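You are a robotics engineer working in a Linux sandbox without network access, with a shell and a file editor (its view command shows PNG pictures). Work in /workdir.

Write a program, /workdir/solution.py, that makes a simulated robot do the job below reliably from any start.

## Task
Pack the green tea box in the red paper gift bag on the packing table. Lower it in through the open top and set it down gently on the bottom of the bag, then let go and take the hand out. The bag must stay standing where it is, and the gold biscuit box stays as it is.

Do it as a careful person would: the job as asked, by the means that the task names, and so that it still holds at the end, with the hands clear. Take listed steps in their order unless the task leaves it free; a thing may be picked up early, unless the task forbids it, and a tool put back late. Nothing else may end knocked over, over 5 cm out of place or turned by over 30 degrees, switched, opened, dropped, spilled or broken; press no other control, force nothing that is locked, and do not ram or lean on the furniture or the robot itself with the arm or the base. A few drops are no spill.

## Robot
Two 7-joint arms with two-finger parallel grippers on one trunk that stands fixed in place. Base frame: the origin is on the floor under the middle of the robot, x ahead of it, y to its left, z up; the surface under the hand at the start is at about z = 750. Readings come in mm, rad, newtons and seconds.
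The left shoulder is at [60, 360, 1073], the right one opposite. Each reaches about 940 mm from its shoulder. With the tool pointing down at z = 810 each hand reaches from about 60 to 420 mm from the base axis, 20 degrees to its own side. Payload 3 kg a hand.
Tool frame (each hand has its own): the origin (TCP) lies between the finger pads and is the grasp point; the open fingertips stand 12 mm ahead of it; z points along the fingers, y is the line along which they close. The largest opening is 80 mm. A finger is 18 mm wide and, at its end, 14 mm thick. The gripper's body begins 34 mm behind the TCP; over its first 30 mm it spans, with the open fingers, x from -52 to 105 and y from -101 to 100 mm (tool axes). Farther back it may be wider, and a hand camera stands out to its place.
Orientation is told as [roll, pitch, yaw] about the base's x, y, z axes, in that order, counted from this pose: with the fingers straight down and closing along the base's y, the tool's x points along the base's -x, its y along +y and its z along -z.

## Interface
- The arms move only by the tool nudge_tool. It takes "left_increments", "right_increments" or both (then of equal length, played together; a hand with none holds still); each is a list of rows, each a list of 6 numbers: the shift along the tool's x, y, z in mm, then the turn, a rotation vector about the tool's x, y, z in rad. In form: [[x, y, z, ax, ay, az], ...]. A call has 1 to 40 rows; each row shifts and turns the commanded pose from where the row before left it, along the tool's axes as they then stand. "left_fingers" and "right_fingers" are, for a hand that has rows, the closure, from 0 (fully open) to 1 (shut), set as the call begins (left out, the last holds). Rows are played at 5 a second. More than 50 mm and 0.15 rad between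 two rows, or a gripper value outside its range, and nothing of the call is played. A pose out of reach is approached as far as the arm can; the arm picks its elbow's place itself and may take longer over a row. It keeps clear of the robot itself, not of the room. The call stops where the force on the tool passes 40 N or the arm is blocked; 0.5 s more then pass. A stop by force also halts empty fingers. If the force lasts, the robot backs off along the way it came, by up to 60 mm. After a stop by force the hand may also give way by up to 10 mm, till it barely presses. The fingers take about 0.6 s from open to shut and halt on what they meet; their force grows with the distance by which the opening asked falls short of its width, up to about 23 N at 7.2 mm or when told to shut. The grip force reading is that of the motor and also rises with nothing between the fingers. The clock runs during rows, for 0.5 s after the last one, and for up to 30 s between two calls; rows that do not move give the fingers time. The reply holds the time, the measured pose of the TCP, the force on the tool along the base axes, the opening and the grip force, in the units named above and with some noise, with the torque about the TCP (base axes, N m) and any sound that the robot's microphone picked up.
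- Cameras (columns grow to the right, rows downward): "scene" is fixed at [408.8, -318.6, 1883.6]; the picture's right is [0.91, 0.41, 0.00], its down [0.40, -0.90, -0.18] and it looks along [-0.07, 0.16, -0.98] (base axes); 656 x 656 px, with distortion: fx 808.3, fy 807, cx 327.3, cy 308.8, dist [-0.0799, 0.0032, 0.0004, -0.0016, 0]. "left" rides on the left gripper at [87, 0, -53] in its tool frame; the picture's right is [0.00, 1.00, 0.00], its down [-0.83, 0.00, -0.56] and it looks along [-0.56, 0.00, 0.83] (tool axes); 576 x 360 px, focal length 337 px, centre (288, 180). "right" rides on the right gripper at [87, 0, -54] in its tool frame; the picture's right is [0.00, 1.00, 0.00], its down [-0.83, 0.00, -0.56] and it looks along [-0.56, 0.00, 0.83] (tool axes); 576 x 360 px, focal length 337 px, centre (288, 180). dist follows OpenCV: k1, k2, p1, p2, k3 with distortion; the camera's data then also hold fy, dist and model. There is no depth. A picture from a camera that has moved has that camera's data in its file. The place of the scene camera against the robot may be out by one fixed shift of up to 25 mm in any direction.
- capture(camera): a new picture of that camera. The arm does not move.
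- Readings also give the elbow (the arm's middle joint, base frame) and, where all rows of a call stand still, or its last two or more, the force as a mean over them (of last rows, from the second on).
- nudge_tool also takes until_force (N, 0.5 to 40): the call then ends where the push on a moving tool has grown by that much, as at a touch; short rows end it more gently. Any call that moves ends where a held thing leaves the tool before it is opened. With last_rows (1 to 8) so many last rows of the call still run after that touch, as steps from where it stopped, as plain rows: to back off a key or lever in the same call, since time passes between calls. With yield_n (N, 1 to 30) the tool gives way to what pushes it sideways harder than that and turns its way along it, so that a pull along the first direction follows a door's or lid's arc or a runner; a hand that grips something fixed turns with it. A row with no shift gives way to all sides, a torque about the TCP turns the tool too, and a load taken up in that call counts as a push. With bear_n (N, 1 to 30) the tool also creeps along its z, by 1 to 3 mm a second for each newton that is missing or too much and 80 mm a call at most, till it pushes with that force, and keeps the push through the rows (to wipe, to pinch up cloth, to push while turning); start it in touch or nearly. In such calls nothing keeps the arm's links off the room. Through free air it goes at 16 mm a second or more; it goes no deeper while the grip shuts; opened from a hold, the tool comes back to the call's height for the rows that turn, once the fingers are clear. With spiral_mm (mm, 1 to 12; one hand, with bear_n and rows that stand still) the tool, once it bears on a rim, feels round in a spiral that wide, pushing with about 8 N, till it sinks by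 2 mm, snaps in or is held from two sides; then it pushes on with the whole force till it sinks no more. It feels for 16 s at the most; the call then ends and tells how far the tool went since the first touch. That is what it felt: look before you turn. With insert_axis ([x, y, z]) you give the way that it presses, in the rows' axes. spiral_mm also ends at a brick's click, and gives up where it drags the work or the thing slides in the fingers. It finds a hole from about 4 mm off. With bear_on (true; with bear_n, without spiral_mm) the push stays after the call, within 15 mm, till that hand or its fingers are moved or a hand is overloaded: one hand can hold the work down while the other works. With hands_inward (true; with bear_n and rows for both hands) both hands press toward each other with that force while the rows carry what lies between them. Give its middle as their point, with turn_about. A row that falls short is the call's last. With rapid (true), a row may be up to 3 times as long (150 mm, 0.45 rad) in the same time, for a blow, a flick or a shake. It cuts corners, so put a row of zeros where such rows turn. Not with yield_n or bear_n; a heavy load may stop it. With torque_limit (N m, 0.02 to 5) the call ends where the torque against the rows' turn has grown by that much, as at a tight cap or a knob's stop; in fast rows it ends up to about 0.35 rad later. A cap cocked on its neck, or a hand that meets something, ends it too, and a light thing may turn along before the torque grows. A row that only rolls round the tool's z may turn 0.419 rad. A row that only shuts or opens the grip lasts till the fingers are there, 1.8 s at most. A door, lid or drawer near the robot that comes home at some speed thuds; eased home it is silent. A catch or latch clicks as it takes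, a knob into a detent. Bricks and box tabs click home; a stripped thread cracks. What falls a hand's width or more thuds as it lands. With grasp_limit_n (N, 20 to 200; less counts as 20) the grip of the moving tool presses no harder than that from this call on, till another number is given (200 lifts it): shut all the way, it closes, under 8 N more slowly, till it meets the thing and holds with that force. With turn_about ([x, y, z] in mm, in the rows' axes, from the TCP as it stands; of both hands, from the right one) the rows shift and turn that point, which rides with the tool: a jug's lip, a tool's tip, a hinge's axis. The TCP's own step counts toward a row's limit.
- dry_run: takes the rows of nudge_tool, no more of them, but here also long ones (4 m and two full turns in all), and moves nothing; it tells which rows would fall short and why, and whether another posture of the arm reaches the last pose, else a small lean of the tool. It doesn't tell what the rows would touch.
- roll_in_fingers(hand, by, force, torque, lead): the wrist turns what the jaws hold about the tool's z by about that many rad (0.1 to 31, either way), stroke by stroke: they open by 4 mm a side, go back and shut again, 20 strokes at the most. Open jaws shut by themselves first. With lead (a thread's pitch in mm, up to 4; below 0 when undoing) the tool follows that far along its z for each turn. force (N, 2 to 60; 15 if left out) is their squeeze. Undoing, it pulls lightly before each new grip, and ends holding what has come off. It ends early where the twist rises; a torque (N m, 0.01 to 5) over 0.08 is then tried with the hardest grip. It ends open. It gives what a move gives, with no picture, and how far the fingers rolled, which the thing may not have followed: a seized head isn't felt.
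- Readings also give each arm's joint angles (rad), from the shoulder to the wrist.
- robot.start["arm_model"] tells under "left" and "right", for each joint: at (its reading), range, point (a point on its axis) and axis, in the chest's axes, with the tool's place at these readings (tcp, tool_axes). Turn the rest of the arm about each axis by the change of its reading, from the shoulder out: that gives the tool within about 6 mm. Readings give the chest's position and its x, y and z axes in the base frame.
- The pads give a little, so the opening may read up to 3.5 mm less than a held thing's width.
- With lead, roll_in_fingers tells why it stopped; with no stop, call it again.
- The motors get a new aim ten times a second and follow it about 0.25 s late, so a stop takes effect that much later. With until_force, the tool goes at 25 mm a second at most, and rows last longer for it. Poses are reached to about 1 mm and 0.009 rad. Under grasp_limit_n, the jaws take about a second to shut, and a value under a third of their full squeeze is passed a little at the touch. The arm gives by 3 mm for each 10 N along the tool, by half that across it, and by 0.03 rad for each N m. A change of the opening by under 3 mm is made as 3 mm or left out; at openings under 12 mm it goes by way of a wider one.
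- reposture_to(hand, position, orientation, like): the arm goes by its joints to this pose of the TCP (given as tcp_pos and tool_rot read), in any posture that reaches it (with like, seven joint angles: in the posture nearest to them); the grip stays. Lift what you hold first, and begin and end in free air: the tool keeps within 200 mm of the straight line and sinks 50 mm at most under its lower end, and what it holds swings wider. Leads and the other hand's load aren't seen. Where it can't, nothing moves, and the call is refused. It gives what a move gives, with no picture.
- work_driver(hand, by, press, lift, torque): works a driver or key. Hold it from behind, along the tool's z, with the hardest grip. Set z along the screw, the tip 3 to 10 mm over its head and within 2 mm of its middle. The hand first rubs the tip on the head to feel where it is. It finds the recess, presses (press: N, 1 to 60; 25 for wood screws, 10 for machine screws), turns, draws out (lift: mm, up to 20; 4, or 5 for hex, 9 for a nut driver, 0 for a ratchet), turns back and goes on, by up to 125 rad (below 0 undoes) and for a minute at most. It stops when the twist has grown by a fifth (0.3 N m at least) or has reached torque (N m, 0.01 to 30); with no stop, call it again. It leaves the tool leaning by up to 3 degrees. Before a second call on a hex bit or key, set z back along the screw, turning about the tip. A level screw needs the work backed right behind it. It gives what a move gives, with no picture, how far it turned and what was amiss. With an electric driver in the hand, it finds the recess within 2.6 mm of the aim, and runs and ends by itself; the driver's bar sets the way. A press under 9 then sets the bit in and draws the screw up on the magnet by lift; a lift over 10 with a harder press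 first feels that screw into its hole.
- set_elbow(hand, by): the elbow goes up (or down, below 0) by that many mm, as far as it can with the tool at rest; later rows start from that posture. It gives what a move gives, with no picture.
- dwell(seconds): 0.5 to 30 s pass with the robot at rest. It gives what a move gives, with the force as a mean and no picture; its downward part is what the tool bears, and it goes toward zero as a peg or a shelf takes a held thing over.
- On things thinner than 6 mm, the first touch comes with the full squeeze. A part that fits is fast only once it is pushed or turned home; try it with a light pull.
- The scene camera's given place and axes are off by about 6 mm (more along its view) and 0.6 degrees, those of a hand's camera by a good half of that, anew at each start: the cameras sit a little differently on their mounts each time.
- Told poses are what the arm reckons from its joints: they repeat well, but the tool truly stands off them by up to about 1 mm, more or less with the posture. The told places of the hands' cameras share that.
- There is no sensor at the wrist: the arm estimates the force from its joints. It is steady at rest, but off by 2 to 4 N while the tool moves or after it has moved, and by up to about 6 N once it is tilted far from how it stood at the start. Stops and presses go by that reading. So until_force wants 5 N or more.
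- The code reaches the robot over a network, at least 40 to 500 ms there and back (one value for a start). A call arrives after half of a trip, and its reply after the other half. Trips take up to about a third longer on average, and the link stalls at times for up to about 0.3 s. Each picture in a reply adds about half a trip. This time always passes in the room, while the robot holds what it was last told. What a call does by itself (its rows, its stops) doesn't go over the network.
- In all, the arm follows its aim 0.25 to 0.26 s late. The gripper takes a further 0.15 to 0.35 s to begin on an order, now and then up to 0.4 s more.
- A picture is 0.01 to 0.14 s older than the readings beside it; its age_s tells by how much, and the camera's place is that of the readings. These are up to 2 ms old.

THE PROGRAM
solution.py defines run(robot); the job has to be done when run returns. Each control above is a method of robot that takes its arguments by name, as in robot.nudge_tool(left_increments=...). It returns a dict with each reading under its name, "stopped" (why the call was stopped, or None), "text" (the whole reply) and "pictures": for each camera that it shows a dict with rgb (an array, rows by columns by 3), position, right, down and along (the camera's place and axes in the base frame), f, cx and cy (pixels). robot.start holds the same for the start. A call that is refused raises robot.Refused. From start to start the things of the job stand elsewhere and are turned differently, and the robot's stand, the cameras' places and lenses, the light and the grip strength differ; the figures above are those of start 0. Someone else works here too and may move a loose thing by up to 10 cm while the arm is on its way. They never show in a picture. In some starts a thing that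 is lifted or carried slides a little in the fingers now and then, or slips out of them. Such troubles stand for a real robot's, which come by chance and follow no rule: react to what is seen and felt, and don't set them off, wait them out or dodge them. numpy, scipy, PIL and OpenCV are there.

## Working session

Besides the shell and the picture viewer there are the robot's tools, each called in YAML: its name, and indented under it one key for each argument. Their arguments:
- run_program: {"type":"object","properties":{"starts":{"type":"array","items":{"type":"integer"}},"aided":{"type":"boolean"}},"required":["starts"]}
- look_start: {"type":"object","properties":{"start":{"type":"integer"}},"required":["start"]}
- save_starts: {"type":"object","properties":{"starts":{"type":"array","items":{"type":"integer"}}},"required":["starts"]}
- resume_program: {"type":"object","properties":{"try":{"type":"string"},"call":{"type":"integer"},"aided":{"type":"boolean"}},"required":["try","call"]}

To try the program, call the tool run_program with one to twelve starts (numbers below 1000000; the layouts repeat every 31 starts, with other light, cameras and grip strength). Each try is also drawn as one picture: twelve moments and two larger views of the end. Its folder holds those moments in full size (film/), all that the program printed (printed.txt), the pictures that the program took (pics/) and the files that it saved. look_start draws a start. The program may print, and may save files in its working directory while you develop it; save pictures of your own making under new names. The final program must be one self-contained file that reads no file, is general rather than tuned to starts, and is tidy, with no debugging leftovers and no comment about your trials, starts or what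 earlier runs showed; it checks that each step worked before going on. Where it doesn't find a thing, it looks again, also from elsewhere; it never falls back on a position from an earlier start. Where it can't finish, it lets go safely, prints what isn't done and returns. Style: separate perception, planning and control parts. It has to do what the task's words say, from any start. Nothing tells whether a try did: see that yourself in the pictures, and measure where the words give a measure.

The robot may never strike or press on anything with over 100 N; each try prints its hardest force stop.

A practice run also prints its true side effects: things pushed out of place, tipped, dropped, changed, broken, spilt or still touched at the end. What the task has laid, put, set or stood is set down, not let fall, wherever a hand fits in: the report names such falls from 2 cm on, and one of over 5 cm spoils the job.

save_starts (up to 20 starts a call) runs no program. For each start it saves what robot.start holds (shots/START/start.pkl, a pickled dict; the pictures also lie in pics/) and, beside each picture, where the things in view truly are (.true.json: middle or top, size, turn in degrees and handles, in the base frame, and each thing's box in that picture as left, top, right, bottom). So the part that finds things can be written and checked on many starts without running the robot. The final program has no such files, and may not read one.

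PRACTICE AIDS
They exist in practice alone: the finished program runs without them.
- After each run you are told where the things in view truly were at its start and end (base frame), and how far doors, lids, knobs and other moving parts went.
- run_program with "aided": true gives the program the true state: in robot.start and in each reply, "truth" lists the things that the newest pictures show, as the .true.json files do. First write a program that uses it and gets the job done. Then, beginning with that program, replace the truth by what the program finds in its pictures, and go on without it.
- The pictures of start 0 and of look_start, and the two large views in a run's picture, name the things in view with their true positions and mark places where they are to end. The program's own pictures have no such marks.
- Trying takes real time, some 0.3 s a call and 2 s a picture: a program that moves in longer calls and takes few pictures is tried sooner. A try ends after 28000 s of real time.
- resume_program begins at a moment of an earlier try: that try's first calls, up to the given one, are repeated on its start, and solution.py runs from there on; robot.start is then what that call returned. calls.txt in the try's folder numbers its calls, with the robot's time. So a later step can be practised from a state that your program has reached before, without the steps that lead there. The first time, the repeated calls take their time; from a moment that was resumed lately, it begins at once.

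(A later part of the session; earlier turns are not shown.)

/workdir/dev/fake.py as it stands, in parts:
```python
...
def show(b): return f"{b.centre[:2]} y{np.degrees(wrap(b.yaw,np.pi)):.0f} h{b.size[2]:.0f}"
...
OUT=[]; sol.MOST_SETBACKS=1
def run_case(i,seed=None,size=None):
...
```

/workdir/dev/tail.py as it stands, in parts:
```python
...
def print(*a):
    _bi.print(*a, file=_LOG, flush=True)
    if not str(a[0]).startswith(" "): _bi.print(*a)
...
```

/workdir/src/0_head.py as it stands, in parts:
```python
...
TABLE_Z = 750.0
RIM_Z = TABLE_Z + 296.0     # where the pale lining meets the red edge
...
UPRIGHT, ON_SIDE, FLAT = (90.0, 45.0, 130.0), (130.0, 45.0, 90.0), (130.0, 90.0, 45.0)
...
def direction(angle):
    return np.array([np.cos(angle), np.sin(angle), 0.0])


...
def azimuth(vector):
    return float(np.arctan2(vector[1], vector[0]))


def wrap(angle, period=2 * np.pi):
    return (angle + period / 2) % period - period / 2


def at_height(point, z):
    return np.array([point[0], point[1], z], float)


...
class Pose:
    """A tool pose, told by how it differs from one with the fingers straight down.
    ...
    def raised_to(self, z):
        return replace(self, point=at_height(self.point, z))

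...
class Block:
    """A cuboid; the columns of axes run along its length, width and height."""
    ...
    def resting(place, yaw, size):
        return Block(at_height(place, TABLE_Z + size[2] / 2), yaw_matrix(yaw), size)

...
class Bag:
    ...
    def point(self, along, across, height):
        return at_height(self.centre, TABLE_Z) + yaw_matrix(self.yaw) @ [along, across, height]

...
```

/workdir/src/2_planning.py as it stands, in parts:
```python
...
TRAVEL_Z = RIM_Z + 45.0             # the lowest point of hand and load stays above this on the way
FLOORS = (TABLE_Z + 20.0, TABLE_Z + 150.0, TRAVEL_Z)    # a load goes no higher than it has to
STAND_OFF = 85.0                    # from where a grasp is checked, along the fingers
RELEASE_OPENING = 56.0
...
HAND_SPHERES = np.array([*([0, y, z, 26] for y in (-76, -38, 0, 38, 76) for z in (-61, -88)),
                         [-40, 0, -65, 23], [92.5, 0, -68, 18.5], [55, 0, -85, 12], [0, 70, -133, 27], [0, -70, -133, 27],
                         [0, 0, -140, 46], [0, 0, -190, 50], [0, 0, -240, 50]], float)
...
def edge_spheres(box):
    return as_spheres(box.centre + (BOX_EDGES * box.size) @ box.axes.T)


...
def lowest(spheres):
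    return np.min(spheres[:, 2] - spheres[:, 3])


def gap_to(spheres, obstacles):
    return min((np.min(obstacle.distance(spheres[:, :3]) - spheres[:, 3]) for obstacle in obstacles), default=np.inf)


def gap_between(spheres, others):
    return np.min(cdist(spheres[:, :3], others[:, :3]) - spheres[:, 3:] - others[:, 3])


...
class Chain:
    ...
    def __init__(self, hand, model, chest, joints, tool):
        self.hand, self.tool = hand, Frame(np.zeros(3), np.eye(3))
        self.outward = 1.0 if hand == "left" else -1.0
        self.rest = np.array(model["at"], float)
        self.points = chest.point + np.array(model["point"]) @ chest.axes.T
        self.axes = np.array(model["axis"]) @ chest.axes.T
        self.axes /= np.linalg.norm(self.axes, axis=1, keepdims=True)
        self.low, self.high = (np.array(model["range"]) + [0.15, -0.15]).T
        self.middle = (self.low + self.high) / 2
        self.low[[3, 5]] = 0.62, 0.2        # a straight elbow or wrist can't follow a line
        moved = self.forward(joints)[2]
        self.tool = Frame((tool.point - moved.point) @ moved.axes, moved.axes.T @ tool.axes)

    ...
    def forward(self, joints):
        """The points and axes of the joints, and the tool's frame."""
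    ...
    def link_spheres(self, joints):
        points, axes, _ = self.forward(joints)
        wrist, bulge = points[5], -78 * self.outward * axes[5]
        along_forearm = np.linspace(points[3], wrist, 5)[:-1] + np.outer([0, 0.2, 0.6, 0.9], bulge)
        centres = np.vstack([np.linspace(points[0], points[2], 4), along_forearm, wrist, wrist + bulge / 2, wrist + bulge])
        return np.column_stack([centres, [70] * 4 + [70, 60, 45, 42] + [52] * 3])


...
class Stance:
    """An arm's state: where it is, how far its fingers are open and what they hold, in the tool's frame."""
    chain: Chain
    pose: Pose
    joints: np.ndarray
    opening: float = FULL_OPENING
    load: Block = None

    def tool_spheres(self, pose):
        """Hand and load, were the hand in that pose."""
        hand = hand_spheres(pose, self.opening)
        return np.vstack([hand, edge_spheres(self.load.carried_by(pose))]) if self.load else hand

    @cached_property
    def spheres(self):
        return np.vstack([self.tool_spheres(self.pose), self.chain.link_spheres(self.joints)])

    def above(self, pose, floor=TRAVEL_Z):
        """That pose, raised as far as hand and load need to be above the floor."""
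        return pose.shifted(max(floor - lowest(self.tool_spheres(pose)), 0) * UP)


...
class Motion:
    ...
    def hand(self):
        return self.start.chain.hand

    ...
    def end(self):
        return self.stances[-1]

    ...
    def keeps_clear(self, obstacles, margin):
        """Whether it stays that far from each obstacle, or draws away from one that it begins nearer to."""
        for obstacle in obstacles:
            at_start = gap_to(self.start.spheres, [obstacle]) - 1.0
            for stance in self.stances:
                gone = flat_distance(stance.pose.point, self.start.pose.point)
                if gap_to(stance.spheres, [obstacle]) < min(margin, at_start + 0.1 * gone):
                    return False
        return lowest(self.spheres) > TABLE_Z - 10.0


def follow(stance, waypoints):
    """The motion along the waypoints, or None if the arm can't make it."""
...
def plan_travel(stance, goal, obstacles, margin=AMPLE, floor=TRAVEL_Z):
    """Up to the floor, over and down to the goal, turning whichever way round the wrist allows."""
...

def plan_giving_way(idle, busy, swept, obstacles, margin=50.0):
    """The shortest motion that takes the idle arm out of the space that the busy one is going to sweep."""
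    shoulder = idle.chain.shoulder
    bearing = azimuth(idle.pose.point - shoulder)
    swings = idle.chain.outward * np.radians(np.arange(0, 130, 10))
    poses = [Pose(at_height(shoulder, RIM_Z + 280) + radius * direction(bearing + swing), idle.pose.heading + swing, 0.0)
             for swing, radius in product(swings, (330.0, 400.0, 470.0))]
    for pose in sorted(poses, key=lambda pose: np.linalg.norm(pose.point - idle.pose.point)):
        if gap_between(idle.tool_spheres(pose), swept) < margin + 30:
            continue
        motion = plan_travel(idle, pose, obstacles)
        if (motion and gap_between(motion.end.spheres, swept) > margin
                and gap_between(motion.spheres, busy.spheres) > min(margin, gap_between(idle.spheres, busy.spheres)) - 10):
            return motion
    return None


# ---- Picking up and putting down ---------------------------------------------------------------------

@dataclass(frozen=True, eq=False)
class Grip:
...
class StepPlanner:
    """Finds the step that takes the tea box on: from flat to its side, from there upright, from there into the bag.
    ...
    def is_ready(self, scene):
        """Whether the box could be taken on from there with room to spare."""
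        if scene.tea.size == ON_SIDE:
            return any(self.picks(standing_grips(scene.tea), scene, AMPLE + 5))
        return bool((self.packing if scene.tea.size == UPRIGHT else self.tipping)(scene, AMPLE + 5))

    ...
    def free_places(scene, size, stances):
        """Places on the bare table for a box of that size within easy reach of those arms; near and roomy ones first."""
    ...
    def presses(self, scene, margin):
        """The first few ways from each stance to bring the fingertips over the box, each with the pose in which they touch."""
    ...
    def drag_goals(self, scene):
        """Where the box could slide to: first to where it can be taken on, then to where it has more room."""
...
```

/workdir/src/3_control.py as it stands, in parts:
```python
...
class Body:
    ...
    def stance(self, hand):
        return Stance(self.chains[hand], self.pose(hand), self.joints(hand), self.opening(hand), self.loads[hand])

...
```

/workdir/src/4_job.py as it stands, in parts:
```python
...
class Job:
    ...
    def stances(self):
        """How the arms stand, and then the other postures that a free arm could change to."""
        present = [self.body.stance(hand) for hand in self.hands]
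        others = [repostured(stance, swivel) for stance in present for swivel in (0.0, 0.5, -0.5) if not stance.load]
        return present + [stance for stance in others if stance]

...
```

View /workdir/dev/m.png

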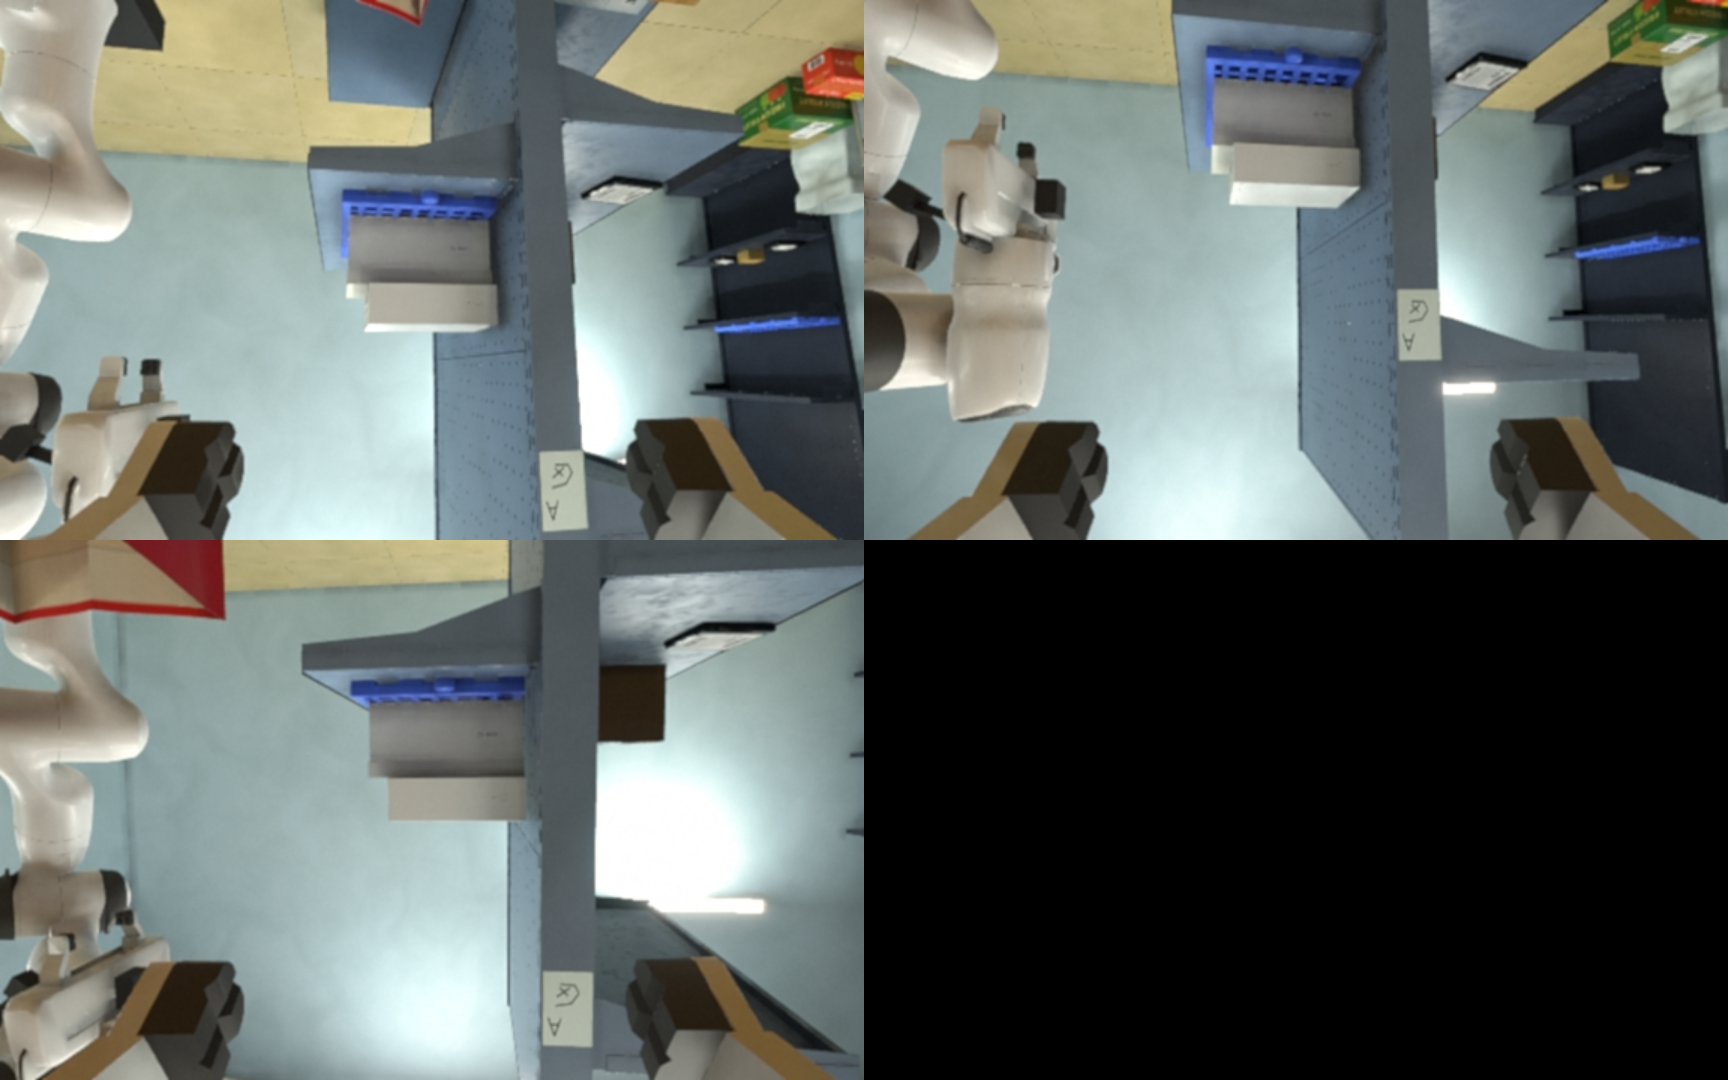

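```bash
cd /workdir; python3 - <<'EOF'
def sub(p,a,b):
    s=open(p).read(); assert s.count(a)==1,(p,a,s.count(a)); open(p,'w').write(s.replace(a,b))
def between(p,a,b,new):
    s=open(p).read(); i=s.index(a); j=s.index(b,i) if b else len(s); open(p,'w').write(s[:i]+new+s[j:])
open('dev/ed.py','w').write('''def sub(p,a,b):
    s=open(p).read(); assert s.count(a)==1,(p,a,s.count(a)); open(p,'w').write(s.replace(a,b))
def between(p,a,b,new):
    s=open(p).read(); i=s.index(a); j=s.index(b,i) if b else len(s); open(p,'w').write(s[:i]+new+s[j:])
H,V,P,C,J='src/0_head.py','src/1_perception.py','src/2_planning.py','src/3_control.py','src/4_job.py'
''')
P='src/2_planning.py'
between(P,'def plan_giving_way','# ---- Picking up','''def plan_giving_way(idle, busy, swept, obstacles, margin=50.0):
    """The shortest motion that takes the idle arm out of the space that the busy one is going to sweep.

    The hand ends high and near its own shoulder, where no furniture stands; it rises last if the busy arm is above it.
    """
    shoulder = at_height(idle.chain.shoulder, PARKING_Z)
    bearing, needed = azimuth(idle.pose.point - shoulder), min(margin, gap_between(idle.spheres, busy.spheres)) - 10
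    for swing, turn in product(idle.chain.outward * np.radians(np.arange(0, 130, 10)), (0.0, 1.0, -1.0)):
        pose = Pose(shoulder + PARKING_RADIUS * direction(bearing + swing), idle.pose.heading + swing + turn, 0.0)
        if gap_between(idle.tool_spheres(pose), swept) < margin + 30:
            continue
        for z in (PARKING_Z, idle.above(pose.raised_to(TRAVEL_Z)).point[2]):
            away = plan_travel(idle, pose.raised_to(z), obstacles)
            motion = away and follow(idle, away.waypoints + [pose])
            if motion and gap_between(motion.end.spheres, swept) > margin and gap_between(motion.spheres, busy.spheres) > needed:
                return motion
    return None


''')
sub(P,'''STAND_OFF = 85.0 ''','''PARKING_Z, PARKING_RADIUS = RIM_Z + 280.0, 320.0        # of an idle hand, from its shoulder
PILLAR_SIZE = (150.0, 150.0, 480.0)                     # what of an arm stays round its shoulder in any posture
STAND_OFF = 85.0 ''')
sub(P,'''        moved = self.forward(joints)[2]
''','''        self.pillars = [Block.resting(self.shoulder * [1, side, 1], 0.0, PILLAR_SIZE) for side in (1, -1)]
        moved = self.forward(joints)[2]
''')
sub(P,'''    @cached_property
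    def spheres(self):
        return np.vstack([self.tool_spheres(self.pose), self.chain.link_spheres(self.joints)])
''','''    @cached_property
    def spheres(self):
        return np.vstack([self.tool_spheres(self.pose), self.chain.link_spheres(self.joints)])

    @property
    def room_to_pillars(self):
        return gap_to(self.spheres[:len(HAND_SPHERES)], self.chain.pillars)
''')
sub(P,'''        return lowest(self.spheres) > TABLE_Z - 10.0''','''        return (lowest(self.spheres) > TABLE_Z - 10.0
                and min(stance.room_to_pillars for stance in self.stances) > min(50.0, self.start.room_to_pillars - 1.0))''')
EOF
bash dev/build.sh tail.py; cat > dev/t_why.py <<'EOF'
import sys; sys.path.insert(0,'dev')
import fake
from fake import *
from collections import Counter
class J2(J):
    def choose_step(s):
        try: return super().choose_step()
        except Setback: pass
        sc=s.scene; P=StepPlanner(s.stances(),s.packers); box=sc.tea; print(show(box),s.packers)
        pr=list(P.presses(sc,6)); print(' presses',[(a.hand[0],round(np.degrees(wrap(p.heading))),round(np.degrees(p.lean))) for a,p in pr])
        G=list(P.drag_goals(sc)); print(' places',len(P.free_places(sc,FLAT,P.stances)),'goals',len(G),[show(g) for g in G[:6]])
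        room_at = lambda block: gap_to(edge_spheres(block), sc.bystanders)
        R=[Block.resting(p,y,FLAT) for p in P.free_places(sc,FLAT,P.stances) for y in np.radians([0,30,60,90,120,150])]
        R=[r for r in R if P.is_ready(replace(sc,tea=r))]; print(' ready',len(R),[show(r) for r in R[:8]])
        raise KeyError
fake.J=J2
for i in map(int,sys.argv[1:]):
    try: run_case(i,1,FLAT)
    except KeyError: print(i,OUT)
EOF
export OMP_NUM_THREADS=1 OPENBLAS_NUM_THREADS=1; (timeout 500 python3 dev/t_why.py 0 7 21 8 12 > /tmp/a.txt 2>&1 &  timeout 500 python3 dev/t_why.py 24 25 1 10 17 > /tmp/b.txt 2>&1; wait); cat /tmp/a.txt /tmp/b.txt | cut -c1-420
```

```text
[310. -30.] y-85 h45 ['right']
 presses [('r', 65, 15), ('r', 125, -15), ('r', 95, 30), ('l', -85, -15), ('l', -55, -15), ('l', -115, -15), ('r', 65, 15), ('r', 125, -15), ('r', 95, -30), ('r', 65, 15), ('r', 125, -15), ('r', 95, -30), ('r', 65, 15), ('r', 125, -15), ('r', 95, -30), ('l', -85, -15), ('l', -55, 15), ('l', -115, -15), ('l', -85, -15), ('l', -55, 15), ('l', -115, -15), ('l', -55, 15), ('l', -115, -15), ('l', -25, 15)]
 places 39 goals 0 []
 ready 7 ['[340. -30.] y0 h45', '[340. -30.] y-30 h45', '[340. -60.] y0 h45', '[340. -90.] y0 h45', '[370.  30.] y-30 h45', '[370.  60.] y0 h45', '[370.  60.] y-30 h45']
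0 ['Drag r g4 12s ln-30 [310. -30.] y-85 h45']
[310. 120.] y85 h45 ['left', 'right']
 presses [('l', -155, -15), ('r', -65, -15), ('r', -95, -15), ('r', -35, -15), ('r', -65, -15), ('r', -95, -15), ('r', -35, -15), ('r', -65, -15), ('r', -95, -15), ('r', -35, -15), ('r', -65, -15), ('r', -95, -15), ('r', -35, -15)]
 places 10 goals 0 []
 ready 0 []
7 ['Drag r g8 8s ln-15 [310. 120.] y85 h45']
[340. 270.] y-25 h45 ['left', 'right']
 presses [('l', -175, -15), ('l', 155, -15), ('l', -145, -15), ('r', -55, 15), ('r', -55, -15), ('r', -85, 15), ('l', -175, -15), ('l', 155, -15), ('l', -145, -15), ('l', -175, -15), ('l', 155, -15), ('l', -145, -15), ('l', -175, -15), ('l', 155, -15), ('l', -175, -30), ('r', -55, 15), ('r', -55, -15), ('r', -85, 15), ('r', -55, 15), ('r', -55, -15), ('r', -85, 15), ('r', -55, 15), ('r', -55, -15), ('r', -85, 15)]
 places 35 goals 0 []
 ready 0 []
21 ['Drag r g13 3s ln-15 [340. 270.] y-25 h45']
 8 [367. -26.] y-2 h45: Tip l g42 4s | rep1.3 | Move l ln-35 o45 w70 g29 5s | rep0.6 | (up20 d43) | Pack r ln22 o28 w70 g36 4s | OK 18s
12 [446. -96.] y18 h45: Drag r g15 4s ln-30 [340. -30.] y18 h45 | Tip r g22 4s | rep0.6 | Move r ln-45 o45 w70 g34 5s | (up150 d60) | Setback: the other arm can't get out of the way. | The hands could not be cleared: the other arm can't get out of the way. | Not done: the tea box is not packed in the bag. 18s
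[340. 210.] y-86 h45 ['left', 'right']
 presses [('r', -176, 15), ('r', -176, -15), ('r', 154, -15), ('l', 154, -15), ('l', 124, -15), ('l', -176, -15), ('r', -176, 15), ('r', -176, -15), ('r', 154, 15), ('r', -176, 15), ('r', -176, -15), ('r', 154, -15), ('r', -176, 15), ('r', -176, -15), ('r', 154, 15), ('l', 154, -15), ('l', 124, -15), ('l', -176, -15), ('l', 154, -15), ('l', 124, -15), ('l', -176, -15), ('l', 154, -15), ('l', 124, -15), ('l', -176, -1
 places 38 goals 0 []
 ready 6 ['[370. 150.] y-30 h45', '[400. 180.] y-30 h45', '[370. 120.] y0 h45', '[370. 120.] y-30 h45', '[370.  90.] y0 h45', '[340. -30.] y0 h45']
24 ['Drag r g21 3s ln15 [340. 210.] y-86 h45']
[310. 240.] y72 h45 ['left', 'right']
 presses [('l', 162, -15), ('l', -48, 15), ('r', -138, 15), ('r', -168, -15), ('r', -108, 15), ('l', -168, -15), ('l', 162, -15), ('l', 132, -15), ('l', -168, -15), ('l', 162, -15), ('l', 132, -15), ('l', 162, -15), ('l', -48, 15), ('r', -138, 15), ('r', -168, -15), ('r', -108, 15), ('r', -138, 15), ('r', -168, -15), ('r', -108, 15), ('r', -138, 15), ('r', -168, -15), ('r', -108, 15)]
 places 12 goals 0 []
 ready 0 []
25 ['Drag r g16 4s ln15 [310. 240.] y72 h45']
[959. 332.] y-34 h45 ['left']
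 presses []
 places 2 goals 0 []
 ready 0 []
1 ['rep0.6']
[857. 425.] y-78 h45 ['left', 'right']
 presses [('l', 12, -15), ('l', -18, -15), ('l', 42, -15), ('l', 12, -15), ('l', -18, -15), ('l', 42, -15), ('l', 12, -15), ('l', -18, -15), ('l', 42, -15), ('l', 12, -15), ('l', 42, -15), ('l', 42, -30)]
 places 14 goals 0 []
 ready 1 ['[700. 600.] y30 h45']
10 []
17 [466. -59.] y10 h45: Drag r g18 4s ln-15 [340. -30.] y-20 h45 | Tip l g32 3s | Move r ln0 o0 w70 g19 4s | (up20 d80) | Move r ln-45 o45 w70 g42 4s | (up20 d12) | Pack r ln22 o28 w70 g50 3s | OK 24s
```

```bash
cd /workdir; ls; ls dev; wc -l src/*.py; ls runs | tail -20
```

```text
dev
pics
runs
shots
solution.py
src
start0
build.sh
cases.py
col.py
cord.py
ed.py
fake.py
fing.py
fing2.py
fing3.py
lay.py
lay_0.pkl
lay_1.pkl
lay_10.pkl
lay_11.pkl
lay_12.pkl
lay_13.pkl
lay_14.pkl
lay_15.pkl
lay_16.pkl
lay_17.pkl
lay_18.pkl
lay_19.pkl
lay_2.pkl
lay_20.pkl
lay_21.pkl
lay_22.pkl
lay_23.pkl
lay_24.pkl
lay_25.pkl
lay_26.pkl
lay_27.pkl
lay_28.pkl
lay_29.pkl
lay_3.pkl
lay_30.pkl
lay_31.pkl
lay_32.pkl
lay_33.pkl
lay_34.pkl
lay_35.pkl
lay_36.pkl
lay_37.pkl
lay_38.pkl
lay_39.pkl
lay_4.pkl
lay_5.pkl
lay_6.pkl
lay_7.pkl
lay_8.pkl
lay_9.pkl
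lg.sh
lib0.py
m.png
m2.png
m_left.png
m_right.png
m_scene.png
mont.py
ov.py
ov2.py
ov3.py
ovh.py
par.sh
sol.py
src_v1
src_v2
src_v3
t_box.py
t_cl.py
t_fit.py
t_flat.py
t_gloss.py
t_green.py
t_held.py
t_l1.py
t_pk.py
t_plan.py
t_rim.py
t_rough.py
t_start.py
t_top.py
t_why.py
tail.py
tail_drag.py
tail_flat.py
tail_shelf.py
tail_slip.py
tail_x.py
tr.py
tri.py
  190 src/0_head.py
  377 src/1_perception.py
  629 src/2_planning.py
  132 src/3_control.py
  316 src/4_job.py
 1644 total
029_start9
030_start1
031_start1
031_start20
031_start21
031_start22
031_start23
031_start24
031_start25
031_start26
031_start27
031_start29
031_start32
031_start63
032_start32
033_start32
034_start32
035_start32
036_start28
037_start28
```

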